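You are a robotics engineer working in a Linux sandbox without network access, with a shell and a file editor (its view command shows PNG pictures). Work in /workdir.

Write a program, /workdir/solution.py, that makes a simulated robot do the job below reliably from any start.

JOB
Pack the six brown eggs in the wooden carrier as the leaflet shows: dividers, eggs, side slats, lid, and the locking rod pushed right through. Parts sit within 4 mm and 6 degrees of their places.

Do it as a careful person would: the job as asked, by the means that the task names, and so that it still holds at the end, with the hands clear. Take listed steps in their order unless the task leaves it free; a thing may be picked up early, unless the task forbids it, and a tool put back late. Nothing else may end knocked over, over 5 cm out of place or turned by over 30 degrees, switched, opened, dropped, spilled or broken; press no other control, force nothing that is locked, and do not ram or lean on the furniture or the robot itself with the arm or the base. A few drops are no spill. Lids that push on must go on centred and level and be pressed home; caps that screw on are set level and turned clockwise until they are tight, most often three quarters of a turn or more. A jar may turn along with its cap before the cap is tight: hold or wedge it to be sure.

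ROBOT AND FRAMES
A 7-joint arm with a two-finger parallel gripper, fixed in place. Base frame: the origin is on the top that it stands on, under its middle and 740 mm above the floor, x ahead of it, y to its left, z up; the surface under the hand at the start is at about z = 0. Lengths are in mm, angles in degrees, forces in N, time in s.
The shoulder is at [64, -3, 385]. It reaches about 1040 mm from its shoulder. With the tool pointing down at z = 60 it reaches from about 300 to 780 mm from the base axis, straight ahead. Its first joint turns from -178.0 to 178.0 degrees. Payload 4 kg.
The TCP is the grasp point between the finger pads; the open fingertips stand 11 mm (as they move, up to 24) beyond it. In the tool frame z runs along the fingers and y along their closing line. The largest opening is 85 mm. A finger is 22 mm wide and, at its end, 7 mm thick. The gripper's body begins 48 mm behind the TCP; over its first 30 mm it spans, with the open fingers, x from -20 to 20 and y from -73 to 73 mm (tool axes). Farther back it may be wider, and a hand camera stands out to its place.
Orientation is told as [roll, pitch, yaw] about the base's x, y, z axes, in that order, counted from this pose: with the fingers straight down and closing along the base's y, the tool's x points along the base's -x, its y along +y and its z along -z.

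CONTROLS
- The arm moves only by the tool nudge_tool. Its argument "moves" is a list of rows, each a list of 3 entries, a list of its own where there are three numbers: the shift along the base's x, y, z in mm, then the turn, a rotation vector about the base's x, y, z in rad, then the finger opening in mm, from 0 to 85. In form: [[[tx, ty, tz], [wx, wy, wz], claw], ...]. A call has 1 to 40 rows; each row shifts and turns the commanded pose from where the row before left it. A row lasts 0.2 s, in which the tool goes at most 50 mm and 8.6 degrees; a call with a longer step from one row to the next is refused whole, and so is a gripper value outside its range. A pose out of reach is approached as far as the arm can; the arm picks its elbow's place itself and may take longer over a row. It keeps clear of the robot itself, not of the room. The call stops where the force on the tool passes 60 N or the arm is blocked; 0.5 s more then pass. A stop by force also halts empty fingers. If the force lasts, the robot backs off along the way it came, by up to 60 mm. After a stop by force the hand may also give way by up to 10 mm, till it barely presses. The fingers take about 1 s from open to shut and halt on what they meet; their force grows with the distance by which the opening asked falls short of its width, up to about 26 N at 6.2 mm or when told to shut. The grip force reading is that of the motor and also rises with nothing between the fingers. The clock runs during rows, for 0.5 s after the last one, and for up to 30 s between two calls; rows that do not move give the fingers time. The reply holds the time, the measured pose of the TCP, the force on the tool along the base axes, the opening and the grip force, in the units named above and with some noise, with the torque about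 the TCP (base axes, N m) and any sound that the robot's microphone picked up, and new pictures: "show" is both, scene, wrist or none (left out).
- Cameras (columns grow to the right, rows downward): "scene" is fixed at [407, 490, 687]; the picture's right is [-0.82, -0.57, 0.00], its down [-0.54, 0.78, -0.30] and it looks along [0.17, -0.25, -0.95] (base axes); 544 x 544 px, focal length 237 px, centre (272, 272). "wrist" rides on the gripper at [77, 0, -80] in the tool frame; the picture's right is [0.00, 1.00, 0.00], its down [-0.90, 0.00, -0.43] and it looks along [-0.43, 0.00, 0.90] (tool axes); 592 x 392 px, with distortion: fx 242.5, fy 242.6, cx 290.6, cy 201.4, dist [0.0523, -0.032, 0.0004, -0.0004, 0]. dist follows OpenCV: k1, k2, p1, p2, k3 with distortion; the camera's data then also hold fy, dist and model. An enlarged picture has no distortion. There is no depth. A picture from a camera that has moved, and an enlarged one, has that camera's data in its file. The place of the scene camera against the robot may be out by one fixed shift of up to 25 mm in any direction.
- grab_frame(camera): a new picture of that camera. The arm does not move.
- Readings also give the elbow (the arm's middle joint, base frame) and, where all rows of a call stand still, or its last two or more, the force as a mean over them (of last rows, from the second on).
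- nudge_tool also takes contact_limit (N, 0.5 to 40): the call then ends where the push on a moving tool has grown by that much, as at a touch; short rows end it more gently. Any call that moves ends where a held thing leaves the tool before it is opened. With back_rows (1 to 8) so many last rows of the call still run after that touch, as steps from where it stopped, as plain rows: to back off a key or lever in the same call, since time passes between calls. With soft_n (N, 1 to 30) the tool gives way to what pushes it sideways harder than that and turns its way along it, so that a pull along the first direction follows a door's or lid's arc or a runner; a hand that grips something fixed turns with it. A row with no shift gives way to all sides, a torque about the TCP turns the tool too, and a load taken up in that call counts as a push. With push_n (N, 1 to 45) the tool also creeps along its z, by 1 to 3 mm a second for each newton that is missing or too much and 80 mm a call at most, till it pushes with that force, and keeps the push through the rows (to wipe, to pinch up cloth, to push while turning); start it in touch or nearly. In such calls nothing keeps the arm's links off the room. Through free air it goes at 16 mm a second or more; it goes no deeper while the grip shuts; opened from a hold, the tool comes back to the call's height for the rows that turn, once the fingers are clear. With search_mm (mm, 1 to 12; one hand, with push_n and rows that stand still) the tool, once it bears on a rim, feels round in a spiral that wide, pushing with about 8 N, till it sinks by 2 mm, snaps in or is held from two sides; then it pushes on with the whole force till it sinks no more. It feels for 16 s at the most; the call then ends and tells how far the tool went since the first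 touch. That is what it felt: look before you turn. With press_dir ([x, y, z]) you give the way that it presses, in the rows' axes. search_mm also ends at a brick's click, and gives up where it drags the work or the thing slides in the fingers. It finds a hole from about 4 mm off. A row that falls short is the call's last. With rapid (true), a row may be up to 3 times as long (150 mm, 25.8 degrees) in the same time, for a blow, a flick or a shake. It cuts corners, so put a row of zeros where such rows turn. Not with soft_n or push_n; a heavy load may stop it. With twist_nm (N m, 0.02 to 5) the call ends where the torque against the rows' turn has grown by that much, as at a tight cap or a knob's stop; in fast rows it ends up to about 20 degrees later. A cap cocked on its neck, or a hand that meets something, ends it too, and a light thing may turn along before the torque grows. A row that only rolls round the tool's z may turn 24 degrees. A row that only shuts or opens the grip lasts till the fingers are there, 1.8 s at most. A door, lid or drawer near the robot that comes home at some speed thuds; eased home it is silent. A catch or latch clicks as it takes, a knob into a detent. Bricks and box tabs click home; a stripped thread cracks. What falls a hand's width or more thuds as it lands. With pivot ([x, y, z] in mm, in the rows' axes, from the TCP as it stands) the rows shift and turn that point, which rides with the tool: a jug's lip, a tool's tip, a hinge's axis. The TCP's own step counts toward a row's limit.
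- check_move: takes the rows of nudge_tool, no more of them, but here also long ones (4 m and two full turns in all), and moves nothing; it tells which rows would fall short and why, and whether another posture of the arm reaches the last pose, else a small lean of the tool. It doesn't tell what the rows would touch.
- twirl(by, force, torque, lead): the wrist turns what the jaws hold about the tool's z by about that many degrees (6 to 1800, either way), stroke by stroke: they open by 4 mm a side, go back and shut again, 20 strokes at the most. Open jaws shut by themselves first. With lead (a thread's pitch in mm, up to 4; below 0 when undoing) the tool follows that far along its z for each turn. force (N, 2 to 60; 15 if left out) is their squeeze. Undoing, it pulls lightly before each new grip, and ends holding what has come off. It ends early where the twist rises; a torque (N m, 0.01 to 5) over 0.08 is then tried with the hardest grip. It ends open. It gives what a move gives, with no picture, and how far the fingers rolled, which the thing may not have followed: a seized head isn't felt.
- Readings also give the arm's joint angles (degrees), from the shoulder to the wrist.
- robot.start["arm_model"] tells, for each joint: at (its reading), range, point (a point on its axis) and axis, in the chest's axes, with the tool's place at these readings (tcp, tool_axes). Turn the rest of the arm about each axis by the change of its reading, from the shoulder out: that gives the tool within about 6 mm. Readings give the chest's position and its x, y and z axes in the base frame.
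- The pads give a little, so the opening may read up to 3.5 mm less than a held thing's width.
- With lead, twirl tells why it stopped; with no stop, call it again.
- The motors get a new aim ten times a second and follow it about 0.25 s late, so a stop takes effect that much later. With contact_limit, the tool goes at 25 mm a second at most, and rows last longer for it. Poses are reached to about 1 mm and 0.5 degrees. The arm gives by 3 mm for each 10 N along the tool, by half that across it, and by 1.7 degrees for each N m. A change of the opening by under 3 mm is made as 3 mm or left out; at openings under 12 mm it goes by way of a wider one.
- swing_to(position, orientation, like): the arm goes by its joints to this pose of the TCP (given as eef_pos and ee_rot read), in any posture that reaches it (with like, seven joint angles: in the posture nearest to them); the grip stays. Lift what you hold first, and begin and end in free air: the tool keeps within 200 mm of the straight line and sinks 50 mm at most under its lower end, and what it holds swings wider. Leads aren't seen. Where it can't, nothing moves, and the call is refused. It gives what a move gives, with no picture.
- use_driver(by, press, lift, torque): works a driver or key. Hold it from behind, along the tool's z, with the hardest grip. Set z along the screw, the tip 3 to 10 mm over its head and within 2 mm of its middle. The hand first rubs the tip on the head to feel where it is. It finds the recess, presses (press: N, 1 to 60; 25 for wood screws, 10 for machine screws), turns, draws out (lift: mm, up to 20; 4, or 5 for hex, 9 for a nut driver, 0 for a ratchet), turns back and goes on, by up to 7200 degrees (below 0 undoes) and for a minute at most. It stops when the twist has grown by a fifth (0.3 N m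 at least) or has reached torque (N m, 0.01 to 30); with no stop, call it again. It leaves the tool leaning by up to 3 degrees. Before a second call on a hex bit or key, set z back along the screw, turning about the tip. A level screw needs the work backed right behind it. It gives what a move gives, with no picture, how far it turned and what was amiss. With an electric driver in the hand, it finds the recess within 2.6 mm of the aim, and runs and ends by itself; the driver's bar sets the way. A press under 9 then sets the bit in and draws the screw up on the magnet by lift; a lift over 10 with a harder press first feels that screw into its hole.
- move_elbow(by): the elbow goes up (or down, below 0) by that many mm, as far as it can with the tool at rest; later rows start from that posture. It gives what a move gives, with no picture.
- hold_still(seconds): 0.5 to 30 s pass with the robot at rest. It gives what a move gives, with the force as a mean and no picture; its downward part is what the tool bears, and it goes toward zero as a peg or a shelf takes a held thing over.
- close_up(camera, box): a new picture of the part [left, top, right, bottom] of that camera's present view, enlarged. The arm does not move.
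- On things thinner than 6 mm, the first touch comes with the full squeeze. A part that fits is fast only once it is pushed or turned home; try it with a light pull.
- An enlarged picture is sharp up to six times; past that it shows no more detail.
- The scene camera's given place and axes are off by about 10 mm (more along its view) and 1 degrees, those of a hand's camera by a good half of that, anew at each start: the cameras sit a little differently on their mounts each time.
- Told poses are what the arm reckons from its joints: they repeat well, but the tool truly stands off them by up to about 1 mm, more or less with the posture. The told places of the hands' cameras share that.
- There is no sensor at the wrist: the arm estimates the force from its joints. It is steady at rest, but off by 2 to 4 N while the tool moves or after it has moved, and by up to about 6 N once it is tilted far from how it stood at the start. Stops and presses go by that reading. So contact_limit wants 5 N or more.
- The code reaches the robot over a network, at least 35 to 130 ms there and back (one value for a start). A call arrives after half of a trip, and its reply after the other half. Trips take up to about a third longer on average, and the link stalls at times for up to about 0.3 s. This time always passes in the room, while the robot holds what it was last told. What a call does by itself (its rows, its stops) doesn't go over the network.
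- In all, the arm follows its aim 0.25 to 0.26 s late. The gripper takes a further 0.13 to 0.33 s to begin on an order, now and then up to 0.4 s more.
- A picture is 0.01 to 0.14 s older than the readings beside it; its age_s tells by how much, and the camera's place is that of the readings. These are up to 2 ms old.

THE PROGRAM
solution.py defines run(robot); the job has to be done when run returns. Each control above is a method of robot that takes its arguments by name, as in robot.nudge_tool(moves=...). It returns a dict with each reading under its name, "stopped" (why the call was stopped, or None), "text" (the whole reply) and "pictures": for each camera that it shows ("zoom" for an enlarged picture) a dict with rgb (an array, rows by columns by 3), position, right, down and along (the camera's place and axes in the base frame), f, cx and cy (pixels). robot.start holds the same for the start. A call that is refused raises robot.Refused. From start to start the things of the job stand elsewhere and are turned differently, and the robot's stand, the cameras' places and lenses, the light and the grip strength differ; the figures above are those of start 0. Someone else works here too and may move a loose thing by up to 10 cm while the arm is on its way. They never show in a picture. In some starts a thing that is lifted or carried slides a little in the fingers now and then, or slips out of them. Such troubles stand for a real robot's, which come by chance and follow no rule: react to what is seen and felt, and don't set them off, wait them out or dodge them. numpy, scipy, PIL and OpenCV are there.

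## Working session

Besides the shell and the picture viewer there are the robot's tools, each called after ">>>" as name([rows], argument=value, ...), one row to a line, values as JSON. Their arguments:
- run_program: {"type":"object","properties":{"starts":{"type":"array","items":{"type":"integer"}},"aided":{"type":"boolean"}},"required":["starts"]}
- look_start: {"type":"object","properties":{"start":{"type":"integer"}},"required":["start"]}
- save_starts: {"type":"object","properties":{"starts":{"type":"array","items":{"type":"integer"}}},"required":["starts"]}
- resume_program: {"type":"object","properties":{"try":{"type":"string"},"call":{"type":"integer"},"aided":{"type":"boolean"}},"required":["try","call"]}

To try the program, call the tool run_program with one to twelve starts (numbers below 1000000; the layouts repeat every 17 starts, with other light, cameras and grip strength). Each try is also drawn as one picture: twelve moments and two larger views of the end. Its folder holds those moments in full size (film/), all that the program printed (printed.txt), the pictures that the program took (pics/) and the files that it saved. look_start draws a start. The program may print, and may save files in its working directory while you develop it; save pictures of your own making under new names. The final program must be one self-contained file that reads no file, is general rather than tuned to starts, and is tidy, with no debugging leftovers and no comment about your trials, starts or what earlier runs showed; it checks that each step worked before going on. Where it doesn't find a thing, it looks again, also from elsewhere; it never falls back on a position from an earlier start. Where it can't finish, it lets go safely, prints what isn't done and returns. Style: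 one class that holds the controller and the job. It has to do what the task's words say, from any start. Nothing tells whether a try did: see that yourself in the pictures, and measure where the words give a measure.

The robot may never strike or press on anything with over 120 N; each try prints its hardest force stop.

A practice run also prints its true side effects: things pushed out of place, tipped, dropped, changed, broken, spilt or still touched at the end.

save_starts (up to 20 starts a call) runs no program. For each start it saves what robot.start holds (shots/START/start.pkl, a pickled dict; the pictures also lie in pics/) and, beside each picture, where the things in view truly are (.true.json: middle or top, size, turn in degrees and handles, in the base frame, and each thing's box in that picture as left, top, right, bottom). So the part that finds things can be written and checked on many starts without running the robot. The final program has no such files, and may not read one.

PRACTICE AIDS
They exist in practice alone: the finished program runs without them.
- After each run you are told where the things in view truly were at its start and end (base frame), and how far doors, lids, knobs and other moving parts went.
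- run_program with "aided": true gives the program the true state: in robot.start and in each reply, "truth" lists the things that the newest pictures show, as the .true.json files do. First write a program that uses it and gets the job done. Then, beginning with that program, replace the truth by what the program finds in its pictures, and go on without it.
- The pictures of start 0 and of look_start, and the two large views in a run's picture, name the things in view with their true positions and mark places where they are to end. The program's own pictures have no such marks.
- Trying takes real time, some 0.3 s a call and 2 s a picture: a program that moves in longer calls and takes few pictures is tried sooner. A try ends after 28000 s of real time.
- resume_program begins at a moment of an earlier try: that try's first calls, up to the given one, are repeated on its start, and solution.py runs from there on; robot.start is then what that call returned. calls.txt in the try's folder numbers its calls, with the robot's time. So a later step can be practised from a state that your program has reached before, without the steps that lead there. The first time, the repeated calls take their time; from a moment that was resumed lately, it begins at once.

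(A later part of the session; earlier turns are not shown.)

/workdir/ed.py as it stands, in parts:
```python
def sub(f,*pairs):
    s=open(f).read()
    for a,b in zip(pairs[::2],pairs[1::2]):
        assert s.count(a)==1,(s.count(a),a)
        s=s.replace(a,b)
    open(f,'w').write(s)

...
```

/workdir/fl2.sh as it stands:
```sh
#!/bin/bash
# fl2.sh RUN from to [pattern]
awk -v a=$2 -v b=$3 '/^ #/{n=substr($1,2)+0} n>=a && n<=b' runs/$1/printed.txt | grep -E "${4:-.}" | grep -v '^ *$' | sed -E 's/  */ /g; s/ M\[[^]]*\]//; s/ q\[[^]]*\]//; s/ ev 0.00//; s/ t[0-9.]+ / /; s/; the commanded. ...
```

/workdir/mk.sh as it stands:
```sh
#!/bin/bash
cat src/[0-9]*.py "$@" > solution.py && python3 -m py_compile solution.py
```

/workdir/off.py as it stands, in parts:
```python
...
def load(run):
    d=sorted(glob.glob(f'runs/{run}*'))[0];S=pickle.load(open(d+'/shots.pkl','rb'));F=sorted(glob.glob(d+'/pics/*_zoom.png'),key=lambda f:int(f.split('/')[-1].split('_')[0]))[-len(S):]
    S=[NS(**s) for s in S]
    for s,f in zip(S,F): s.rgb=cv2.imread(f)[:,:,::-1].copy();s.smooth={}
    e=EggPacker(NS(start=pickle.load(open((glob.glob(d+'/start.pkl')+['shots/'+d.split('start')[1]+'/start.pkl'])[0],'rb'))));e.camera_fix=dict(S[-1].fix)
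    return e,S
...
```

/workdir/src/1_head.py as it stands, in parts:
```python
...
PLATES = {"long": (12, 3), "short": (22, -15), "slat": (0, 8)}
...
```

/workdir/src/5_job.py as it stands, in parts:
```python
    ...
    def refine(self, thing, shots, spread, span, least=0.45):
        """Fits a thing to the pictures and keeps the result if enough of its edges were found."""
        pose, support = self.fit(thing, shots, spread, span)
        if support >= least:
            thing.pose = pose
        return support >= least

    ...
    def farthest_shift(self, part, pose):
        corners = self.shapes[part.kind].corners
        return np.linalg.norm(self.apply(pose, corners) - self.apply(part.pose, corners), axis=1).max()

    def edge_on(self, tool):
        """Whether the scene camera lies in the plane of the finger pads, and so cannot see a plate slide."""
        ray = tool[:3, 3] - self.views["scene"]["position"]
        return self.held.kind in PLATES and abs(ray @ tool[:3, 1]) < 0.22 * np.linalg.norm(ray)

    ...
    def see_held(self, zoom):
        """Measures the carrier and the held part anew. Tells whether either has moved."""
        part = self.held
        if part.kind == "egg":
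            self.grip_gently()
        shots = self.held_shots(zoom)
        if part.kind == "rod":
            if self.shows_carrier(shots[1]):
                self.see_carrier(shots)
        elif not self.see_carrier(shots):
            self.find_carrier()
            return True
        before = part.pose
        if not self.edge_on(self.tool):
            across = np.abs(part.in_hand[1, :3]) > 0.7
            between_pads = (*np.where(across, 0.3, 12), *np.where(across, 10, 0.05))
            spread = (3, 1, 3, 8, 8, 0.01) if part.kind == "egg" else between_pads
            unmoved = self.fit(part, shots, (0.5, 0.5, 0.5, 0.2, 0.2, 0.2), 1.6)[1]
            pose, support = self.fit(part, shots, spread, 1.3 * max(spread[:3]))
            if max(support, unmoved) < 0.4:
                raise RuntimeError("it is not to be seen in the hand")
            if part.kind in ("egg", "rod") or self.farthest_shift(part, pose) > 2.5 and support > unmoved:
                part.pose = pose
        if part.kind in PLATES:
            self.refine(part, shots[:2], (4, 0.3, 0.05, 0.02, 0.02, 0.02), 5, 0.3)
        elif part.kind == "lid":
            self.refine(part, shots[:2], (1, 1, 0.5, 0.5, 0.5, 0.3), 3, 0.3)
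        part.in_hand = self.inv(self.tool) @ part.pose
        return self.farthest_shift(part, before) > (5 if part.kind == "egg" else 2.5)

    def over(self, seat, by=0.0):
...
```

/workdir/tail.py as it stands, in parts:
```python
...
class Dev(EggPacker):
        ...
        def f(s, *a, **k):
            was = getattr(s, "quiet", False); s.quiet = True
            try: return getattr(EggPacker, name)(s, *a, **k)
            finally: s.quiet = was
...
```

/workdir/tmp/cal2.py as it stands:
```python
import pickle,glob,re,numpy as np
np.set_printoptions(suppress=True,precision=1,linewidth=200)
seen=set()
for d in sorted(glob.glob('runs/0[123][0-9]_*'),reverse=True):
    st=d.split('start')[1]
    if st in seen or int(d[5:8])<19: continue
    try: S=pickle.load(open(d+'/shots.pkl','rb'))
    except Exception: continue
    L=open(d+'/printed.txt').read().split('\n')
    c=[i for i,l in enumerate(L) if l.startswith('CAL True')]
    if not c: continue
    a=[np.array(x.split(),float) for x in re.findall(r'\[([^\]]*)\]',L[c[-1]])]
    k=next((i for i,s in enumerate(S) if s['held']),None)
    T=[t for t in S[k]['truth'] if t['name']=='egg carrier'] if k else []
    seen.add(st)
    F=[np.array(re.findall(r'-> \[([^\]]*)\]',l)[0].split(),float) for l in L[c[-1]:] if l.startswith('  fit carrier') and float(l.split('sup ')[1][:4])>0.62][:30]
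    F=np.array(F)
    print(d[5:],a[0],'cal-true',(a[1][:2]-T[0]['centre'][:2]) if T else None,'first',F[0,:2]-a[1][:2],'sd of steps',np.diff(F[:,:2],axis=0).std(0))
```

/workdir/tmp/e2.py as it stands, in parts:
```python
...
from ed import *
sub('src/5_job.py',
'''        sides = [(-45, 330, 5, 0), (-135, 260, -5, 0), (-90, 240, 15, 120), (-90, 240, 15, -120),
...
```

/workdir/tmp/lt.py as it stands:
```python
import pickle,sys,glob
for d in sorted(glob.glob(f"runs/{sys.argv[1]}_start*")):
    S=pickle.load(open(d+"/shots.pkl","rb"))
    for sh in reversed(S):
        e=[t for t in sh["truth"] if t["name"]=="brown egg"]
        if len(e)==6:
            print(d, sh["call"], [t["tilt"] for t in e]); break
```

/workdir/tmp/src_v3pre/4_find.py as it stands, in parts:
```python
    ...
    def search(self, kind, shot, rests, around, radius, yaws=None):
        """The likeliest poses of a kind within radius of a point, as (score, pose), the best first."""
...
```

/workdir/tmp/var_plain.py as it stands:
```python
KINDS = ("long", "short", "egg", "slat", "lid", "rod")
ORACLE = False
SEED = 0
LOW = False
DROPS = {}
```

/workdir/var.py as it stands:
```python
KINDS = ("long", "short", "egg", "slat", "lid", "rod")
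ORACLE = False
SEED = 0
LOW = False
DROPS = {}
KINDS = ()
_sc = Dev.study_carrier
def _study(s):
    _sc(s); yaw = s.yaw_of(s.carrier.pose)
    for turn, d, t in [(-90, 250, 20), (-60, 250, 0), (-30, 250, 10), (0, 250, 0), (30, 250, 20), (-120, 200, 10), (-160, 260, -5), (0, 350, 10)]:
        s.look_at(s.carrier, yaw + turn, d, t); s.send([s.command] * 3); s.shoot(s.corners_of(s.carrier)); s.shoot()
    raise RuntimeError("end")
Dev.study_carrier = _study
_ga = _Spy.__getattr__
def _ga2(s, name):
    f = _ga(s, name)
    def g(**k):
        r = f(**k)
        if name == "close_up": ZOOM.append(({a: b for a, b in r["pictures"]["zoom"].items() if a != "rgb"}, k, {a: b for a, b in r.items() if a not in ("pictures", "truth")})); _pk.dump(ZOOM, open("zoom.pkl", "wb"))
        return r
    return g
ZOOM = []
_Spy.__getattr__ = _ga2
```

```bash
cd /workdir; grep -n "RESULT lid" runs/034_start126/printed.txt; n=$(grep "RESULT lid" runs/034_start126/printed.txt | awk '{print $NF}'); ./fl2.sh 034_start126 $n 2000 'fit rod|fit carrier|TRUTH|stopped|Trouble|RESULT|settle|push' 170 | grep -v "sup 0.[0-4] d.*see_carrier" | awk '!/fit carrier/ || !seen[$3 $4]++' | head -90
```

```text
738:RESULT lid [-0.45 -0.59  0.53 -0.11 -0.05 -0.04] call 667
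 fit rod [227] approach sup 0.9 d[-0.0 -0.1 -0.0 0.1 -0.1 -0. ] -> [165.5 -91.2 27.8 46.3 -0.1 24. ] 
 fit rod [228] approach sup 0.9 ev 0.6 d[-0.0 0.1 0.4 -0.1 0.4 -0. ] -> [165.5 -91.3 28.2 46.3 0.2 24. ] 
 settle 1 [[0.0,-0.0,-0.4]]
 TRUTH locking rod [476,-16,224] -143.0 115
 fit carrier [229,230] see_carrier sup 0.7 d[0.2 0.0 0.0 -0.0 -0. -0. ] -> [492.8 36.8 0.0 72.7 -0. -0. ] 
 TRUTH locking rod [428,-173,181] 164.0 90
 fit carrier [231,232,233] see_carrier sup 0.7 d[0.0 0.0 -0.0 0.1 0. -0. ] -> [492.8 36.8 -0.0 72.9 0. -0. ] 
 fit rod [231,232,233] see_held sup 0.9 d[-0.1 0.2 -0.3 -0.2 -0.1 0. ] -> [427.5 -172.9 180.4 72.5 -0.0 0.1 ] hand [-4.9 0.2 -14.6 -0.2 0.0 -0. ]
 fit rod [231,232,233] see_held sup 0.9 d[2.8 -0.1 -2.5 -0.0 -1.1 0. ] -> [428.7 -170.2 178.3 72.7 -1.1 0.1 ] hand [-2.0 -0.1 -16.8 -0.0 -1.0 0. ]
 TRUTH locking rod [427,-176,181] 160.0 89
 fit carrier [234,235,236] see_carrier sup 0.7 d[-0.0 -0.2 -0.0 -0.1 0. -0.0] -> [493.0 36.8 -0.0 72.7 0. -0.0] 
 fit rod [234,235,236] see_held sup 0.9 d[0.0 -0.1 0. -0. 0.0 0. ] -> [428.2 -172.7 178.1 72.8 0.0 0. ] hand [-1.9 -0.1 -16.7 -0. -0.9 0. ]
 fit rod [234,235,236] see_held sup 0.9 d[-0.1 -0.1 -0.1 -0.0 0.2 -0. ] -> [428.2 -172.8 178.0 72.7 0.2 -0. ] hand [-2.1 -0.1 -16.9 -0.0 -0.8 0. ]
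 TRUTH locking rod [427,-176,113] 160.0 89
 fit carrier [237,238,239] see_carrier sup 0.7 d[-0.2 -0.5 -0.1 -0.5 -0. -0.0] -> [493.4 36.4 -0.1 72.1 -0. -0.0] 
 fit rod [237,238,239] see_held sup 0.9 d[-0.3 -0.0 -0.3 -0.0 -0.0 0. ] -> [427.7 -173.5 110. 72.7 0.1 -0. ] hand [-2.4 -0.0 -17.2 -0.0 -0.8 0. ]
 fit rod [237,238,239] see_held sup 0.9 d[0.0 -0.1 -1.2 -0.0 -0.1 0. ] -> [427.9 -173.1 109.0 72.7 0.0 -0. ] hand [-2.0 -0.1 -18.1 -0.0 -0.9 0. ]
 settle 1 [[0.0,0.3,-0.3],[0.0,0.1,-0.2]]
 TRUTH egg carrier [495,44,64] 73.0 0
 TRUTH long divider [495,44,26] 73.0 0
 TRUTH short divider [504,72,26] -17.0 180
 TRUTH side slat [552,26,56] 73.0 0
 TRUTH short divider [487,16,26] -18.0 180
 TRUTH side slat [438,62,56] 73.0 0
 TRUTH brown egg [506,-20,35] 110.0 4
 TRUTH brown egg [523,35,35] 105.0 1
 TRUTH brown egg [540,91,35] 102.0 1
 TRUTH brown egg [451,-3,35] 115.0 2
 TRUTH brown egg [468,52,35] 110.0 2
 TRUTH brown egg [485,108,35] 106.0 3
 TRUTH carrier lid [496,44,87] 73.0 0
 TRUTH locking rod [432,-156,115] 162.0 90
 fit carrier [241,242] see_carrier sup 0.8 d[4.7 -0.3 0.0 -0.0 0. -0.0] -> [495.1 40.8 0.0 72.1 0. -0.0] 
 TRUTH locking rod [478,-11,224] -142.0 116
 fit carrier [243,244] see_carrier sup 0.7 d[3.4 0.6 -0. 0.6 -0. -0. ] -> [495.6 44.3 -0. 72.7 -0. -0. ] 
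 TRUTH locking rod [430,-168,181] 161.0 89
 fit carrier [245,246,247] see_carrier sup 0.7 d[-0.1 -0.0 -0.0 -0.0 0. -0.0] -> [495.7 44.2 -0.0 72.7 0. -0.0] 
 fit rod [245,246,247] see_held sup 0.9 d[0.2 -0.1 0.3 -0.1 -0.0 -0. ] -> [430.5 -165.4 177.0 72.5 0.3 -0. ] hand [-1.7 -0.1 -17.8 -0.1 -0.9 0. ]
 fit rod [245,246,247] see_held sup 0.9 d[0.5 -0.0 1.3 -0.0 -0.7 0. ] -> [430.6 -165.1 178.0 72.6 -0.3 0. ] hand [-1.4 -0.0 -16.7 -0.0 -1.6 0. ]
 fit carrier [248,249,250] see_carrier sup 0.7 d[-0.0 -0.0 -0.0 -0.0 0. -0.0] -> [495.7 44.1 -0.0 72.6 0. -0.0] 
 fit rod [248,249,250] see_held sup 0.9 d[-0.0 -0.1 -0.1 -0.0 0. 0. ] -> [430.0 -165.9 178.0 72.5 0.0 0.1 ] hand [-1.5 -0.1 -16.8 -0.0 -1.6 0. ]
 fit rod [248,249,250] see_held sup 0.9 d[-0.0 -0.1 -0.3 -0.0 0.0 0. ] -> [430.1 -165.8 177.8 72.5 0.0 0.1 ] hand [-1.4 -0.1 -17.1 -0.0 -1.6 0. ]
 TRUTH locking rod [429,-169,113] 160.0 89
 fit carrier [251,252,253] see_carrier sup 0.7 d[-0.3 -0.5 -0.0 -0.5 -0. -0.0] -> [496.2 43.6 -0.0 72.1 -0. -0.0] 
 fit rod [251,252,253] see_held sup 0.9 d[-0.3 -0.1 -0.2 0.0 -0.0 -0. ] -> [430. -165.9 109.8 72.6 0.0 0.2 ] hand [-1.8 -0.1 -17.4 0.0 -1.6 -0. ]
 fit rod [251,252,253] see_held sup 0.9 d[-0.8 -0.1 -0.3 -0.0 0.1 -0. ] -> [429.8 -166.3 109.8 72.5 0.2 0.2 ] hand [-2.2 -0.1 -17.4 -0.0 -1.4 0. ]
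 settle 1 [[0.1,-0.0,-0.1],[0.1,0.0,0.2]]
 TRUTH locking rod [435,-147,113] 158.0 89
 fit carrier [255,256] see_carrier sup 0.8 d[-0.0 0.0 0.0 0.0 0. -0.0] -> [496.1 43.6 0.0 72.1 0. -0.0] 
 fit rod [254,255,256] feed_rod sup 0.9 d[0.6 0.0 -0.5 -0.1 0.0 0. ] -> [435.8 -143.9 109.7 71.9 0.2 -0. ] hand [-1.6 0.0 -18.0 -0.1 -1.4 0. ]
 TRUTH locking rod [442,-125,113] 156.0 88
 fit carrier [258,259] see_carrier sup 0.8 d[0.3 0.6 0.0 0.5 0. -0.0] -> [495.6 44.1 0.0 72.6 0. -0.0] 
 fit rod [257,258,259] feed_rod sup 0.9 d[1.0 -0.1 -0.1 0. 0.8 0. ] -> [442.9 -121.7 109.7 72. 0.7 0. ] hand [-1.2 -0.1 -17.6 0. -0.6 -0. ]
 TRUTH long divider [495,42,26] 73.0 0
 TRUTH short divider [503,70,26] -18.0 180
 TRUTH brown egg [506,-22,35] 109.0 5
 TRUTH brown egg [539,89,35] 102.0 1
 TRUTH brown egg [450,-5,35] 115.0 3
 TRUTH brown egg [484,106,35] 106.0 3
 TRUTH carrier lid [495,42,87] 73.0 0
 TRUTH locking rod [461,-68,106] -158.0 99
 fit carrier [260,261,262] see_carrier sup 0.6 d[-1.9 0.2 -0.0 -0.0 0.0 -0. ] -> [494.8 42.4 -0.0 72.5 0.0 -0. ] 
 fit rod [260,261,262] see_rod sup 0.9 ev 0.9 d[-4.0 -0.3 -1.0 -0.6 -1.6 0.0] -> [460.5 -68.0 105.8 71.9 -9.6 0.0] 
 fit rod [260,261,262] see_rod sup 0.5 ev 0.6 d[-0.7 -0.4 -1.9 -0.5 -3.2 0.0] -> [461.4 -65.3 108.6 71.9 -3.2 0.0] 
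 settle 1 [[0.5,0.0,0.2]]
 TRUTH locking rod [484,8,110] 163.0 90
 fit carrier [263,264,265] see_carrier sup 0.7 d[0.4 0.4 -0.0 0.1 0.0 -0.0] -> [494.5 43. -0.0 72.7 0.0 -0.0] 
 fit rod [263,264,265] see_held sup 0.9 d[0.2 0.3 0.0 -0.1 -0.0 0. ] -> [484.2 8.7 110.4 72.5 -0.2 0.1 ] hand [-53.1 0.3 -16.7 -0.1 0.0 -0. ]
 fit rod [263,264,265] see_held sup 0.8 d[3.2 0.1 -0.6 -0.0 -1.1 0. ] -> [485.3 11.6 109.7 72.6 -1.4 0.1 ] hand [-50.0 0.1 -17.5 -0.0 -1.1 0. ]
 TRUTH locking rod [483,6,110] 158.0 89
 fit carrier [266,267,268] see_carrier sup 0.7 d[0.0 -0.1 -0.0 -0.2 0.0 -0.0] -> [494.7 42.9 -0.0 72.4 0.0 -0.0] 
 fit rod [266,267,268] see_held sup 0.8 d[-0.1 0.1 -0.2 -0. -0.0 0. ] -> [484.2 8.6 109.6 72.6 -0.2 -0.2 ] hand [-50.2 0.1 -17.7 -0. -1.1 0. ]
 fit rod [266,267,268] see_held sup 0.8 d[2.2 -0.1 -2.4 0. -0.1 0. ] -> [485.2 10.8 107.4 72.6 -0.3 -0.2 ] hand [-47.7 -0.1 -19.8 0. -1.2 -0. ]
 TRUTH locking rod [483,4,111] 164.0 90
 fit carrier [269,270,271] see_carrier sup 0.8 d[-0.4 0.2 0.1 0.2 0. -0.0] -> [494.4 42.6 0.1 72.7 0. -0.0] 
 fit rod [269,270,271] see_held sup 0.6 d[-0.3 -0.0 -0.2 -0.1 -0.1 0. ] -> [484.2 8.5 109.5 72.4 -0.2 0. ] hand [-48.0 -0.0 -20.0 -0.1 -1.3 0. ]
 fit rod [269,270,271] see_held sup 0.8 d[-3.5 0.0 1.5 0. -0.9 -0. ] -> [483.0 5.5 111.3 72.5 -1.1 -0. ] hand [-51.2 0.0 -18.3 0. -2.2 -0. ]
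 TRUTH locking rod [493,37,109] 163.0 90
 fit carrier [272,273,274] see_carrier sup 0.7 d[0.3 -0.4 0.1 -0.1 -0. -0.0] -> [494.9 42.8 0.1 72.5 -0. -0.0] 
 fit rod [272,273,274] see_rod sup 0.7 ev 0.7 d[-2.4 0.3 -8.7 -0.1 5.7 -0.0] -> [492.7 36.8 113.4 72.4 -2.2 0.0] 
 fit rod [272,273,274] see_rod sup 0.8 ev 0.9 d[-2.0 0.4 -1.2 -0.1 -0.0 0. ] -> [492.5 36.8 109.2 72.4 -0.0 0. ] 
 settle 1 [[-0.0,-0.3,-0.1]]
 TRUTH locking rod [494,39,109] 163.0 90
 fit carrier [275,276,277] see_carrier sup 0.8 d[-0.2 -0.0 0.2 0.0 -0. -0.0] -> [494.9 42.6 0.2 72.6 -0. -0.0] 
 fit rod [275,276,277] see_rod sup 0.7 ev 0.7 d[-0.3 -0.4 -7.0 -0.2 4.7 -0.0] -> [494.2 38.6 115.5 72.3 -3.2 0.0] 
 fit rod [275,276,277] see_rod sup 0.9 ev 0.9 d[-0.2 -0.2 -1.2 -0.1 0.0 -0. ] -> [494.0 38.5 109.2 72.4 0.0 -0. ] 
RESULT rod [-0.1 -0.2 -1.2 -0.1 0.0 0. ] call 803
```

```bash
cd /workdir; cat > tmp/rodst.py <<'EOF'
import pickle,glob,numpy as np,sys
np.set_printoptions(suppress=True,precision=1,linewidth=200)
for d in sorted(glob.glob('runs/0[123][0-9]_*')):
    if int(d[5:8])<19: continue
    try: S=pickle.load(open(d+'/shots.pkl','rb'))
    except Exception: continue
    H=[s for s in S if s['held'] and s['held'][0]=='rod']
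    if not H: continue
    h0=H[0]['held'][1]
    k=[s for s in H if abs(s['tool'][2,3]-127)<12 and s['camera']=='scene' and any(f[0]=='rod' for f in s['fits'])]
    if not k: continue
    s=k[0]; T=[t for t in s['truth'] if t['name']=='locking rod']
    if not T: continue
    T=T[0]; C=[p for k_,p in s['things'] if k_=='carrier'][0]
    est=[f[1] for f in s['fits'] if f[0]=='rod'][-1]; un=s['tool']@h0
    def err(P):
        e=C[:3,:3].T@(P[:3,3]-T['centre']); pitch=np.degrees(np.arcsin(P[2,0]))
        return np.array([*e,pitch])
    print(d[5:].ljust(13),'fit',err(est),'unmoved',err(un),'tilt',T['tilt'])
EOF
python3 tmp/rodst.py
```

```text
019_start10   fit [ 1.4 -0.1  1.1  0.2] unmoved [ 0.  -0.2 -0.  -0.1] tilt 90
019_start13   fit [-1.8  0.6  2.3 -0. ] unmoved [ 0.6  0.3  0.2 -0.3] tilt 90
019_start20   fit [   4.2 -173.2   82.7    0.1] unmoved [   4.4 -173.3   82.6    0.3] tilt 90
019_start41   fit [ 0.9 -0.3 -1.2  0. ] unmoved [-0.1 -0.3 -0.1 -0.7] tilt 90
019_start6    fit [  -7.7 -141.1   82.5    0.1] unmoved [  -7.1 -141.1   82.3   -0. ] tilt 90
020_start44   fit [0.2 0.2 0.6 0.1] unmoved [0.2 0.1 0.4 0.1] tilt 90
020_start45   fit [ 95.1 -51.7  82.1   0.2] unmoved [ 95.6 -51.7  81.   -0. ] tilt 90
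020_start46   fit [-0.2  0.4  1.  -0.1] unmoved [ 0.4  0.2  0.5 -0.3] tilt 90
020_start47   fit [ 2.3  0.7  0.6 -0.1] unmoved [ 2.5  0.4  1.2 -0. ] tilt 90
020_start48   fit [ 1.1  0.4 -1.3 -0.4] unmoved [ 0.1  0.4  1.4 -1.2] tilt 89
020_start49   fit [-4.5  1.1  0.6 -0.1] unmoved [ 0.3  1.   2.8 -2.7] tilt 90
021_start51   fit [-0.2  0.3  0.6  0.2] unmoved [ 0.4  0.1  0.5 -0.1] tilt 90
021_start53   fit [  72.3 -112.    81.8   -0. ] unmoved [  72.5 -112.    82.8    0.2] tilt 90
021_start54   fit [-0.4  0.3 -0.   0.7] unmoved [0.2 0.2 0.2 0.7] tilt 91
022_start40   fit [ 0.  -0.4  0.7  0.3] unmoved [ 0.7 -0.3 -0.2 -0.5] tilt 90
022_start44   fit [-0.9  0.1  0.8 -0. ] unmoved [ 0.5  0.1 -0.4 -0.3] tilt 90
022_start50   fit [-0.3 -1.1  0.6 -0.2] unmoved [-0.1 -0.9  0.4  0.1] tilt 90
022_start55   fit [ 1.3 -0.9  0.6 -0.1] unmoved [ 1.4 -1.   0.6  0. ] tilt 90
031_start109  fit [-0.2  0.3 -0.5 -0. ] unmoved [-0.2  0.3 -0.2 -0.4] tilt 90
031_start112  fit [-0.6  0.6  1.   0.3] unmoved [0.7 0.1 0.1 0.3] tilt 91
031_start115  fit [ 1.1  0.2 -1.9  0.3] unmoved [ 0.9 -0.   1.   0.1] tilt 90
031_start119  fit [0.1 0.1 1.  0.2] unmoved [0.2 0.2 0.6 0. ] tilt 90
032_start110  fit [-0.3  0.8 -1.1 -0. ] unmoved [ 0.5  0.2  0.9 -0.5] tilt 90
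032_start112  fit [-2.   0.1  0.9  0. ] unmoved [ 1.1 -0.3  0.2  0.2] tilt 90
032_start114  fit [0.1 0.1 0.4 0.3] unmoved [-0.  -0.1  0.5  0.1] tilt 90
032_start115  fit [ 0.4  0.2 -1.5 -0.4] unmoved [ 0.4  0.1  0.8 -0.5] tilt 89
033_start110  fit [-0.9 -0.2  0.6 -0. ] unmoved [ 0.7 -0.1  0.4  0. ] tilt 90
033_start112  fit [-1.6  0.4 -0.1  0.2] unmoved [ 2.1 -0.   0.4 -0.1] tilt 90
033_start114  fit [-0.1 -0.3  0.2  0. ] unmoved [ 0.8 -0.5  0.1 -0.2] tilt 90
033_start115  fit [ 1.7  0.4 -3.7 -0.4] unmoved [-0.1  0.1  0.1 -1.3] tilt 89
034_start114  fit [-0.1  0.   0.4  0.3] unmoved [ 0.3 -0.1  0.9  0.1] tilt 90
034_start121  fit [  70.4 -113.6   82.6    0.2] unmoved [  70.1 -113.6   82.5   -0. ] tilt 90
034_start122  fit [-0.   0.1 -0.9 -0. ] unmoved [ 0.4  0.1  0.8 -0.1] tilt 90
034_start123  fit [110.6  15.5  82.5  -0.3] unmoved [111.1  15.5  83.3  -0. ] tilt 90
034_start124  fit [ 0.1 -0.   0.1 -0.2] unmoved [ 0.8 -0.5  0.9  0.1] tilt 90
034_start126  fit [ 3.  -0.1 -3.9 -0. ] unmoved [ 0.2  0.1  0.  -1.1] tilt 89
```

```bash
cd /workdir; cat > tmp/rodst2.py <<'EOF'
import glob,re,numpy as np
np.set_printoptions(suppress=True,precision=1,linewidth=200)
for d in sorted(glob.glob('runs/0[123][0-9]_*')):
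    if int(d[5:8])<19: continue
    L=[l for l in open(d+'/printed.txt') if l.startswith('  fit rod') and 'see_held' in l]
    o=[]
    for a,b in zip(L[::2],L[1::2]):
        sa,sb=[float(l.split('sup ')[1][:4]) for l in (a,b)]
        v=np.array(re.search(r' d\[([^\]]*)\]',b).group(1).split(),float)
        if np.hypot(v[0],v[2])+2*abs(v[4])>2.3: o.append(f"{sa:.2f}>{sb:.2f}({v[0]:.1f},{v[2]:.1f},{v[4]:.1f})")
    if o: print(d[5:],len(L)//2,*o)
EOF
python3 tmp/rodst2.py
```

```text
019_start13 7 0.92>0.89(-3.6,3.2,0.2) 0.95>0.96(1.1,-1.4,-0.7)
019_start41 5 0.94>0.95(1.0,-0.4,-0.7) 0.87>0.90(0.5,1.3,-0.8)
020_start48 7 0.94>0.94(1.8,-1.7,-1.4) 0.90>0.90(0.1,1.3,-0.5)
020_start49 28 0.55>0.91(-0.3,-2.6,-2.7) 0.87>0.87(-3.7,0.4,0.1) 0.88>0.86(-3.5,-0.2,0.0) 0.83>0.84(-3.6,0.2,-0.0) 0.85>0.81(-3.5,-0.1,0.0) 0.82>0.84(-3.6,0.1,0.0) 0.86>0.88(-2.8,0.0,0.3) 0.88>0.89(-3.4,-0.2,0.0) 0.87>0.87(-3.2,-0.2,0.0) 0.88>0.86(-3.9,-0.1,-0.0) 0.87>0.87(-3.8,0.5,0.0) 0.85>0.85(-3.6,-0.1,0.0) 0.87>0.90(-3.6,-0.3,0.2) 0.91>0.91(-4.0,-0.3,0.0) 0.89>0.89(-2.9,-0.1,-0.0) 0.91>0.90(-3.5,-0.1,-0.0) 0.87>0.89(-3.2,0.3,0.1) 0.92>0.88(-4.1,-0.2,0.0) 0.90>0.95(-9.9,0.1,0.1) 0.93>0.90(-4.4,-0.1,-0.0) 0.64>0.76(4.5,-0.2,0.1)
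022_start40 4 0.97>0.96(-0.9,0.5,-0.8)
022_start44 4 0.95>0.94(-1.6,-0.1,-0.4) 0.88>0.91(-2.2,-0.6,0.0)
022_start55 7 0.91>0.54(-2.9,-0.6,0.9)
023_start105 7 0.91>0.82(-2.8,-0.1,-0.0) 0.83>0.85(2.8,-0.4,0.0)
031_start109 4 0.95>0.94(1.1,-2.3,-0.4)
031_start115 6 0.97>0.97(0.8,-3.5,0.0) 0.94>0.89(2.9,0.9,-2.0) 0.85>0.93(-2.6,1.3,0.3)
032_start110 3 0.92>0.94(-0.7,-1.8,-0.5)
032_start112 5 0.95>0.97(1.7,0.3,-0.7)
032_start115 12 0.95>0.95(1.8,-3.8,-0.6) 0.93>0.95(1.4,-0.8,-1.0) 0.94>0.94(1.4,-1.6,-0.3) 0.94>0.91(-0.1,2.3,-1.2) 0.92>0.91(3.2,-2.5,-0.8) 0.87>0.92(2.6,-2.3,-1.4)
033_start112 6 0.96>0.96(-2.5,-1.4,-0.3) 0.98>0.98(1.6,-0.5,-0.3)
033_start115 10 0.96>0.95(2.7,-4.5,-0.8) 0.90>0.92(0.1,2.5,-1.4)
034_start124 4 0.88>0.89(-0.6,0.2,-1.4)
034_start126 9 0.95>0.96(2.8,-2.5,-1.1) 0.92>0.96(0.6,1.4,-0.7) 0.91>0.87(3.2,-0.7,-1.2) 0.83>0.86(2.3,-2.4,-0.2) 0.63>0.87(-3.5,1.6,-0.9)
```

```bash
cd /workdir; sed -i "s/'tilt',T\['tilt'\])/'tilt',T['tilt'],'ray',np.round(s['tool'][:3,:3].T@(s['tool'][:3,3]-s['told'][:3,3])\/np.linalg.norm(s['tool'][:3,3]-s['told'][:3,3])*100),[len(f[2]) for q in S[S.index(s)-2:S.index(s)+1] for f in q['fits'][-1:]] if 0 else '')/" tmp/rodst.py; python3 tmp/rodst.py | awk '!/ 8[12]\.[0-9] /' | sed 's/unmoved.*ray/ray/'
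```

```text
019_start10   fit [ 1.4 -0.1  1.1  0.2] ray [-60.  43.  68.] 
019_start13   fit [-1.8  0.6  2.3 -0. ] ray [66. -3. 75.] 
019_start41   fit [ 0.9 -0.3 -1.2  0. ] ray [76. 32. 57.] 
020_start44   fit [0.2 0.2 0.6 0.1] ray [-62.  50.  60.] 
020_start46   fit [-0.2  0.4  1.  -0.1] ray [-41.  54.  74.] 
020_start47   fit [ 2.3  0.7  0.6 -0.1] ray [-60.  44.  67.] 
020_start48   fit [ 1.1  0.4 -1.3 -0.4] ray [69.  1. 73.] 
020_start49   fit [-4.5  1.1  0.6 -0.1] ray [-69.  49.  54.] 
021_start51   fit [-0.2  0.3  0.6  0.2] ray [-17.  74.  64.] 
021_start54   fit [-0.4  0.3 -0.   0.7] ray [ 65. -22.  73.] 
022_start40   fit [ 0.  -0.4  0.7  0.3] ray [-23.  61.  76.] 
022_start44   fit [-0.9  0.1  0.8 -0. ] ray [-63.  49.  60.] 
022_start50   fit [-0.3 -1.1  0.6 -0.2] ray [ 36. -29.  89.] 
022_start55   fit [ 1.3 -0.9  0.6 -0.1] ray [-42.  49.  77.] 
031_start109  fit [-0.2  0.3 -0.5 -0. ] ray [52. 17. 84.] 
031_start112  fit [-0.6  0.6  1.   0.3] ray [-65.  47.  60.] 
031_start115  fit [ 1.1  0.2 -1.9  0.3] ray [55.  4. 83.] 
031_start119  fit [0.1 0.1 1.  0.2] ray [-36.  56.  74.] 
032_start110  fit [-0.3  0.8 -1.1 -0. ] ray [ 30. -32.  90.] 
032_start112  fit [-2.   0.1  0.9  0. ] ray [-64.  48.  60.] 
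032_start114  fit [0.1 0.1 0.4 0.3] ray [-50.  59.  64.] 
032_start115  fit [ 0.4  0.2 -1.5 -0.4] ray [56.  5. 83.] 
033_start110  fit [-0.9 -0.2  0.6 -0. ] ray [ 28. -32.  91.] 
033_start112  fit [-1.6  0.4 -0.1  0.2] ray [-63.  48.  60.] 
033_start114  fit [-0.1 -0.3  0.2  0. ] ray [-49.  59.  65.] 
033_start115  fit [ 1.7  0.4 -3.7 -0.4] ray [57.  4. 82.] 
034_start114  fit [-0.1  0.   0.4  0.3] ray [-49.  59.  64.] 
034_start122  fit [-0.   0.1 -0.9 -0. ] ray [ 55. -17.  82.] 
034_start124  fit [ 0.1 -0.   0.1 -0.2] ray [ -4. -22.  98.] 
034_start126  fit [ 3.  -0.1 -3.9 -0. ] ray [66. 17. 73.] 
```

```bash
cd /workdir; cat > tmp/e3.py <<'EOF'
import sys; sys.path.insert(0,'.')
from ed import *
sub('src/5_job.py',
'''and so cannot see a plate slide."""''','''and so cannot see a thin part slide."""''',
'''        return self.held.kind in PLATES and abs(''','''        return self.held.kind in (*PLATES, "rod") and abs(''',
'''            if part.kind in ("egg", "rod") or self.farthest_shift(part, pose) > 2.5 and support > unmoved:
                part.pose = pose
''','''            clearer = support > unmoved + (0.06 if part.kind == "rod" else 0)
            if part.kind == "egg" or clearer and self.farthest_shift(part, pose) > 2:
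                part.pose = pose
''',
'''            self.refine(part, shots[:2], (1, 1, 0.5, 0.5, 0.5, 0.3), 3, 0.3)
''','''            self.refine(part, shots[:2], (1, 1, 0.5, 0.5, 0.5, 0.3), 3, 0.3)
        elif part.kind == "rod":
            self.refine(part, shots, (8, 0.3, 0.1, 0.01, 0.1, 0.05), 10, 0.3)
''')
sub('src/5_job.py','clearer and self.farthest_shift(part, pose) > 2:','clearer and self.farthest_shift(part, pose) > 2.5:')
EOF
python3 tmp/e3.py; cp tmp/var_plain.py var.py; ./mk.sh tail.py var.py; cat ev.py
```

```text
# ev.py RUN [max]: compact events, with first true resting place after each drop/trouble
import sys,re,glob
for f in sorted(glob.glob(f'runs/{sys.argv[1]}*/printed.txt')):
    out=[];n=0;want=None
    for l in open(f):
        l=l.rstrip();m=re.match(r' #(\d+)',l)
        if m:
            n=int(m[1])
            if 'left the tool' in l: out.append(f'SLIP@{n}z'+re.search(r'p\[[^,]*,[^,]*, (\d+)',l)[1])
        elif l.startswith('   TRUTH') and want and want in l:
            out.append(re.sub(r'\.0| ','',l[l.index('['):].replace('] ',']y').replace('.0 ','t')));want=None
        elif l.startswith('Trouble'):
            want=l[17:l.index(':')];t=l[l.index(':')+2:]
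            if 'dropped' not in t and 'left the tool' not in t: out.append(f'T{n}:'+t.replace('it ','').replace('the ','')[:32])
        elif l.startswith('RESULT'): out.append(f'+{l.split()[1]}{l.split()[-1]}')
        elif l.startswith('DROP'): out.append(f'DROP {l.split()[1]}@{n}u{l.split()[2]}')
        elif re.match(r'[A-Z]',l) and not re.match(r'CAL (True|scene)|FIND|SURVEY -?30',l):
            out.append(l.replace('LAY_ON_POST call ','LAY').replace('STAND_EGG call ','STAND').replace('SURVEY 0','S').replace('The carrier is packed and locked.','DONE')[:60 if l[:3]!='ERR' else 400])
    print(f[5:].strip('/'),' '.join(out)[2:int(sys.argv[2]) if len(sys.argv)>2 else 1500])
```

>>> run_program(starts=[120,126,115,55,127,128], aided=true)

```text
start 120: the program ran to its end; ended at 1676 s after 1102 calls; force stops 0; side effects: none; picture: runs/036_start120/film.png
truly, at the start (base frame, mm): egg carrier middle [451.0, 47.0, 64.0], turned 51.0 degrees; long divider middle [326.0, -171.0, 24.0], turned 49.0 degrees; short divider middle [387.0, -223.0, 24.0], turned 49.0 degrees; side slat middle [296.0, -145.0, 26.0], turned 49.0 degrees; short divider middle [356.0, -197.0, 24.0], turned 49.0 degrees; side slat middle [265.0, -119.0, 26.0], turned 49.0 degrees; brown egg middle [648.0, 183.0, 37.0], turned 32.0 degrees; brown egg middle [712.0, 222.0, 37.0], turned 32.0 degrees; brown egg middle [776.0, 261.0, 37.0], turned 32.0 degrees; brown egg middle [687.0, 119.0, 37.0], turned 32.0 degrees; brown egg middle [751.0, 158.0, 37.0], turned 32.0 degrees; brown egg middle [815.0, 197.0, 37.0], turned 32.0 degrees; carrier lid middle [628.0, 348.0, 15.0], turned 45.0 degrees; locking rod middle [252.0, 22.0, 28.0], turned -48.0 degrees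; carrier leaflet middle [300.0, 288.0, 133.0], turned 46.0 degrees; rod rest middle [251.0, 21.0, 15.0], turned 42.0 degrees
truly, at the end (base frame, mm): egg carrier middle [449.0, 48.0, 64.0], turned 51.0 degrees; side slat middle [495.0, 10.0, 56.0], turned 51.0 degrees; carrier lid middle [450.0, 47.0, 87.0], turned 51.0 degrees; locking rod middle [446.0, 45.0, 109.0], turned 141.0 degrees; carrier leaflet middle [300.0, 288.0, 133.0], turned 46.0 degrees; rod rest middle [251.0, 21.0, 15.0], turned 42.0 degrees; slotted board middle [326.0, -171.0, 9.0], turned 49.0 degrees; egg board middle [731.0, 190.0, 7.0], turned 31.0 degrees

start 126: the program ran to its end; ended at 1145 s after 709 calls; force stops 0; side effects: none; picture: runs/036_start126/film.png
truly, at the start (base frame, mm): egg carrier middle [493.0, 37.0, 64.0], turned 73.0 degrees; long divider middle [341.0, -186.0, 24.0], turned 50.0 degrees; short divider middle [402.0, -237.0, 24.0], turned 50.0 degrees; side slat middle [310.0, -160.0, 26.0], turned 50.0 degrees; short divider middle [372.0, -211.0, 24.0], turned 50.0 degrees; side slat middle [279.0, -134.0, 26.0], turned 50.0 degrees; brown egg middle [655.0, 153.0, 37.0], turned 50.0 degrees; brown egg middle [703.0, 210.0, 37.0], turned 50.0 degrees; brown egg middle [751.0, 268.0, 37.0], turned 50.0 degrees; brown egg middle [713.0, 105.0, 37.0], turned 50.0 degrees; brown egg middle [761.0, 163.0, 37.0], turned 50.0 degrees; brown egg middle [808.0, 221.0, 37.0], turned 50.0 degrees; carrier lid middle [622.0, 341.0, 15.0], turned 43.0 degrees; locking rod middle [165.0, -91.0, 28.0], turned -44.0 degrees; slotted board middle [341.0, -186.0, 9.0], turned 50.0 degrees
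truly, at the end (base frame, mm): egg carrier middle [493.0, 38.0, 64.0], turned 73.0 degrees; carrier lid middle [494.0, 37.0, 87.0], turned 73.0 degrees; locking rod middle [493.0, 33.0, 109.0], turned 163.0 degrees; carrier leaflet middle [297.0, 287.0, 133.0], turned 45.0 degrees; slotted board middle [341.0, -186.0, 9.0], turned 50.0 degrees; egg board middle [731.0, 186.0, 7.0], turned 50.0 degrees; rod rest middle [164.0, -92.0, 15.0], turned 46.0 degrees

start 115: the program ran to its end; ended at 1599 s after 925 calls; force stops 0; side effects: none; picture: runs/036_start115/film.png
truly, at the start (base frame, mm): egg carrier middle [487.0, 75.0, 64.0], turned 68.0 degrees; long divider middle [300.0, -199.0, 24.0], turned 43.0 degrees; short divider middle [354.0, -258.0, 24.0], turned 43.0 degrees; side slat middle [273.0, -169.0, 26.0], turned 43.0 degrees; short divider middle [327.0, -228.0, 24.0], turned 43.0 degrees; side slat middle [246.0, -140.0, 26.0], turned 43.0 degrees; brown egg middle [665.0, 166.0, 37.0], turned 55.0 degrees; brown egg middle [708.0, 227.0, 37.0], turned 55.0 degrees; brown egg middle [752.0, 288.0, 37.0], turned 55.0 degrees; brown egg middle [726.0, 123.0, 37.0], turned 55.0 degrees; brown egg middle [770.0, 184.0, 37.0], turned 55.0 degrees; brown egg middle [813.0, 245.0, 37.0], turned 55.0 degrees; carrier lid middle [604.0, 343.0, 15.0], turned 42.0 degrees; locking rod middle [225.0, 14.0, 28.0], turned -48.0 degrees; carrier leaflet middle [281.0, 326.0, 133.0], turned 48.0 degrees
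truly, at the end (base frame, mm): egg carrier middle [422.0, 112.0, 64.0], turned 69.0 degrees; carrier lid middle [422.0, 112.0, 87.0], turned 70.0 degrees; locking rod middle [420.0, 108.0, 109.0], turned 159.0 degrees; carrier leaflet middle [281.0, 326.0, 133.0], turned 48.0 degrees; rod rest middle [225.0, 13.0, 15.0], turned 41.0 degrees; slotted board middle [300.0, -199.0, 9.0], turned 43.0 degrees; egg board middle [739.0, 205.0, 7.0], turned 55.0 degrees

start 55: the program ran to its end; ended at 1227 s after 766 calls; force stops 0; side effects: none; picture: runs/036_start55/film.png
truly, at the start (base frame, mm): egg carrier middle [483.0, 117.0, 64.0], turned 29.0 degrees; long divider middle [341.0, -148.0, 24.0], turned 71.0 degrees; short divider middle [417.0, -174.0, 24.0], turned 71.0 degrees; side slat middle [303.0, -136.0, 26.0], turned 71.0 degrees; short divider middle [379.0, -161.0, 24.0], turned 71.0 degrees; side slat middle [265.0, -123.0, 26.0], turned 71.0 degrees; brown egg middle [680.0, 198.0, 37.0], turned 46.0 degrees; brown egg middle [732.0, 251.0, 37.0], turned 46.0 degrees; brown egg middle [784.0, 305.0, 37.0], turned 46.0 degrees; brown egg middle [733.0, 145.0, 37.0], turned 46.0 degrees; brown egg middle [786.0, 199.0, 37.0], turned 46.0 degrees; brown egg middle [838.0, 252.0, 37.0], turned 46.0 degrees; carrier lid middle [634.0, 424.0, 15.0], turned 24.0 degrees; locking rod middle [200.0, -55.0, 28.0], turned -48.0 degrees; carrier leaflet middle [279.0, 254.0, 133.0], turned 51.0 degrees; slotted board middle [341.0, -148.0, 9.0], turned 71.0 degrees
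truly, at the end (base frame, mm): egg carrier middle [484.0, 117.0, 64.0], turned 28.0 degrees; side slat middle [455.0, 169.0, 56.0], turned -151.0 degrees; carrier lid middle [484.0, 116.0, 87.0], turned 29.0 degrees; locking rod middle [480.0, 115.0, 109.0], turned 118.0 degrees; carrier leaflet middle [279.0, 254.0, 133.0], turned 51.0 degrees; egg board middle [758.0, 225.0, 7.0], turned 46.0 degrees; slotted board middle [341.0, -149.0, 9.0], turned 71.0 degrees; rod rest middle [199.0, -55.0, 15.0], turned 42.0 degrees

start 127: the program ran to its end; ended at 1220 s after 713 calls; force stops 0; side effects: none; picture: runs/036_start127/film.png
truly, at the start (base frame, mm): egg carrier middle [470.0, 81.0, 64.0], turned 24.0 degrees; long divider middle [319.0, -140.0, 24.0], turned 29.0 degrees; short divider middle [358.0, -210.0, 24.0], turned 29.0 degrees; side slat middle [299.0, -106.0, 26.0], turned 29.0 degrees; short divider middle [338.0, -175.0, 24.0], turned 29.0 degrees; side slat middle [279.0, -71.0, 26.0], turned 29.0 degrees; brown egg middle [642.0, 147.0, 37.0], turned 49.0 degrees; brown egg middle [691.0, 203.0, 37.0], turned 49.0 degrees; brown egg middle [741.0, 259.0, 37.0], turned 49.0 degrees; brown egg middle [698.0, 97.0, 37.0], turned 49.0 degrees; brown egg middle [748.0, 153.0, 37.0], turned 49.0 degrees; brown egg middle [797.0, 210.0, 37.0], turned 49.0 degrees; carrier lid middle [626.0, 390.0, 15.0], turned 21.0 degrees; locking rod middle [227.0, 25.0, 28.0], turned -43.0 degrees; carrier leaflet middle [238.0, 292.0, 133.0], turned 49.0 degrees; egg board middle [719.0, 178.0, 7.0], turned 49.0 degrees
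truly, at the end (base frame, mm): egg carrier middle [469.0, 80.0, 64.0], turned 24.0 degrees; side slat middle [493.0, 25.0, 56.0], turned 24.0 degrees; carrier lid middle [470.0, 81.0, 87.0], turned 24.0 degrees; locking rod middle [465.0, 79.0, 109.0], turned 114.0 degrees; carrier leaflet middle [238.0, 292.0, 133.0], turned 49.0 degrees; rod rest middle [226.0, 25.0, 15.0], turned 47.0 degrees; egg board middle [719.0, 178.0, 7.0], turned 49.0 degrees; slotted board middle [319.0, -141.0, 9.0], turned 29.0 degrees

start 128: the program ran to its end; ended at 1195 s after 706 calls; force stops 0; side effects: none; picture: runs/036_start128/film.png
truly, at the start (base frame, mm): egg carrier middle [450.0, 64.0, 64.0], turned 34.0 degrees; long divider middle [363.0, -175.0, 24.0], turned 48.0 degrees; short divider middle [423.0, -228.0, 24.0], turned 48.0 degrees; side slat middle [334.0, -148.0, 26.0], turned 48.0 degrees; short divider middle [393.0, -201.0, 24.0], turned 48.0 degrees; side slat middle [304.0, -121.0, 26.0], turned 48.0 degrees; brown egg middle [658.0, 158.0, 37.0], turned 51.0 degrees; brown egg middle [705.0, 217.0, 37.0], turned 51.0 degrees; brown egg middle [752.0, 275.0, 37.0], turned 51.0 degrees; brown egg middle [716.0, 111.0, 37.0], turned 51.0 degrees; brown egg middle [763.0, 170.0, 37.0], turned 51.0 degrees; brown egg middle [810.0, 228.0, 37.0], turned 51.0 degrees; carrier lid middle [655.0, 364.0, 15.0], turned 39.0 degrees; locking rod middle [226.0, -110.0, 28.0], turned -41.0 degrees; carrier leaflet middle [338.0, 353.0, 133.0], turned 38.0 degrees
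truly, at the end (base frame, mm): egg carrier middle [450.0, 64.0, 64.0], turned 33.0 degrees; side slat middle [483.0, 14.0, 56.0], turned 33.0 degrees; carrier lid middle [450.0, 64.0, 87.0], turned 34.0 degrees; locking rod middle [446.0, 61.0, 109.0], turned -56.0 degrees; carrier leaflet middle [338.0, 353.0, 133.0], turned 38.0 degrees; slotted board middle [364.0, -176.0, 9.0], turned 48.0 degrees; rod rest middle [225.0, -111.0, 15.0], turned 49.0 degrees; egg board middle [734.0, 193.0, 7.0], turned 51.0 degrees
```

```bash
cd /workdir; rm -rf tmp/src_v3; cp -r src tmp/src_v3; python3 ev.py 036 700; python3 tmp/lt.py 036; python3 tmp/cal2.py | head -6; python3 tmp/rodst.py | grep 036
```

```text
036_start115/printed.txt CAL False [ 4.84  2.21  2.37 -0.    0.12  0.07] [486.83  70. +long148 SLIP@160z83 [412,85,173]y-20t176 T232:lies too far askew in fingers. REFUSED swing_to {'position': [459.6, 50.6, 195.1], 'orienta REFUSED swing_to {'position': [439.9, -157.5, 195.3], 'orien REFUSED swing_to {'position': [439.9, -157.5, 195.3], 'orien REFUSED swing_to {'position': [308.5, -246.4, 195.3], 'orien REFUSED swing_to {'position': [308.5, -246.4, 195.3], 'orien [411,85,62]y-21t180 +short317 SLIP@335z195 [316,-220,20]y50t90 LAY360 +short433 +egg479 +egg522 +egg566 +egg614 +egg657 +egg700 +slat774 +slat814 +lid850 +rod924 DONE
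036_start120/printed.txt SLIP@93z195 [330,-177,20]y56t90 LAY149 +long240 +short277 +short317 +egg391 +egg435 +egg479 +egg520 +egg597 +egg671 +egg734 +egg801 +egg863 +slat947 +slat989 +lid1025 +rod1101 DONE
036_start126/printed.txt +long116 +short151 +short188 +egg249 +egg290 +egg331 +egg379 +egg422 +egg467 +slat540 +slat578 +lid623 +rod708 DONE
036_start127/printed.txt +long128 +short164 +short204 +egg261 +egg304 +egg344 +egg388 +egg432 +egg474 +slat544 +slat586 +lid631 +rod712 DONE
036_start128/printed.txt +long122 +short156 +short199 +egg253 +egg294 +egg335 +egg377 +egg420 +egg462 +slat532 +slat575 +lid620 +rod705 DONE
036_start55/printed.txt +long130 +short165 +short202 +egg258 +egg302 +egg349 +egg397 +egg472 +egg516 +slat590 +slat633 +lid683 +rod765 DONE
runs/036_start115 924 [4, 1, 1, 2, 0, 1]
runs/036_start120 1101 [4, 3, 3, 4, 3, 2]
runs/036_start126 708 [1, 1, 1, 3, 1, 1]
runs/036_start127 712 [3, 1, 2, 3, 2, 2]
runs/036_start128 705 [3, 2, 1, 3, 3, 1]
runs/036_start55 765 [2, 2, 2, 1, 1, 3]
036_start55 [ 0.3 -2.2  3.3 -0.3  0.8 -0.1] cal-true [ 1.4 -0.9] first [-0.2 -0.1] sd of steps [0.2 0.3]
036_start128 [-0.4  7.4 -3.4  0.2  0.2  0.2] cal-true [-0.4  0.5] first [0.  0.2] sd of steps [0.2 0.3]
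036_start127 [ 1.1  2.5 -2.8  0.6  0.2 -0.3] cal-true [-0.1  0. ] first [ 0.3 -0. ] sd of steps [0.3 0.2]
036_start126 [-6.3 -2.5  0.1 -0.  -0.1  0.2] cal-true [ 0.3 -0.4] first [-0.2  0. ] sd of steps [0.2 0.4]
036_start120 [-2.3  1.9 -4.5  0.3  0.1 -0.3] cal-true [-0.1 -0. ] first [-0.4  0.2] sd of steps [0.3 0.3]
036_start115 [3.1 2.  2.5 0.1 0.3 0.2] cal-true [-0.7 -0.8] first [0.  0.4] sd of steps [0.3 0.3]
036_start115  fit [-1.2  0.  -0.6 -0.1] unmoved [-0.5 -0.  -0.6 -0.1] tilt 91 ray [72. -4. 69.] 
036_start120  fit [-0.6  1.3  0.5 -0.1] unmoved [ 1.3  1.4  0.5 -0. ] tilt 90 ray [ 45. -44.  78.] 
036_start126  fit [-0.5 -0.4  0.4  0.1] unmoved [ 0.2 -0.3  0.4  0.1] tilt 90 ray [64. 17. 74.] 
036_start127  fit [ 25.1 -47.   83.   -0.1] unmoved [ 25.8 -47.1  82.9  -0.1] tilt 90 ray [ 47. -23.  85.] 
036_start128  fit [ 0.1  0.2 -0.3 -0.1] unmoved [ 0.9  0.2 -0.5 -0.2] tilt 90 ray [ 47. -50.  73.] 
036_start55   fit [ 0.7 -0.9  0.7 -0.1] unmoved [ 1.4 -0.8  0.7 -0. ] tilt 90 ray [-44.  63.  64.] 
numpy/_core/_methods.py:222: RuntimeWarning: Degrees of freedom <= 0 for slice
  ret = _var(a, axis=axis, dtype=dtype, out=out, ddof=ddof,
numpy/_core/_methods.py:180: RuntimeWarning: invalid value encountered in divide
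  arrmean = um.true_divide(arrmean, div, out=arrmean,
numpy/_core/_methods.py:211: RuntimeWarning: invalid value encountered in divide
  ret = um.true_divide(
```

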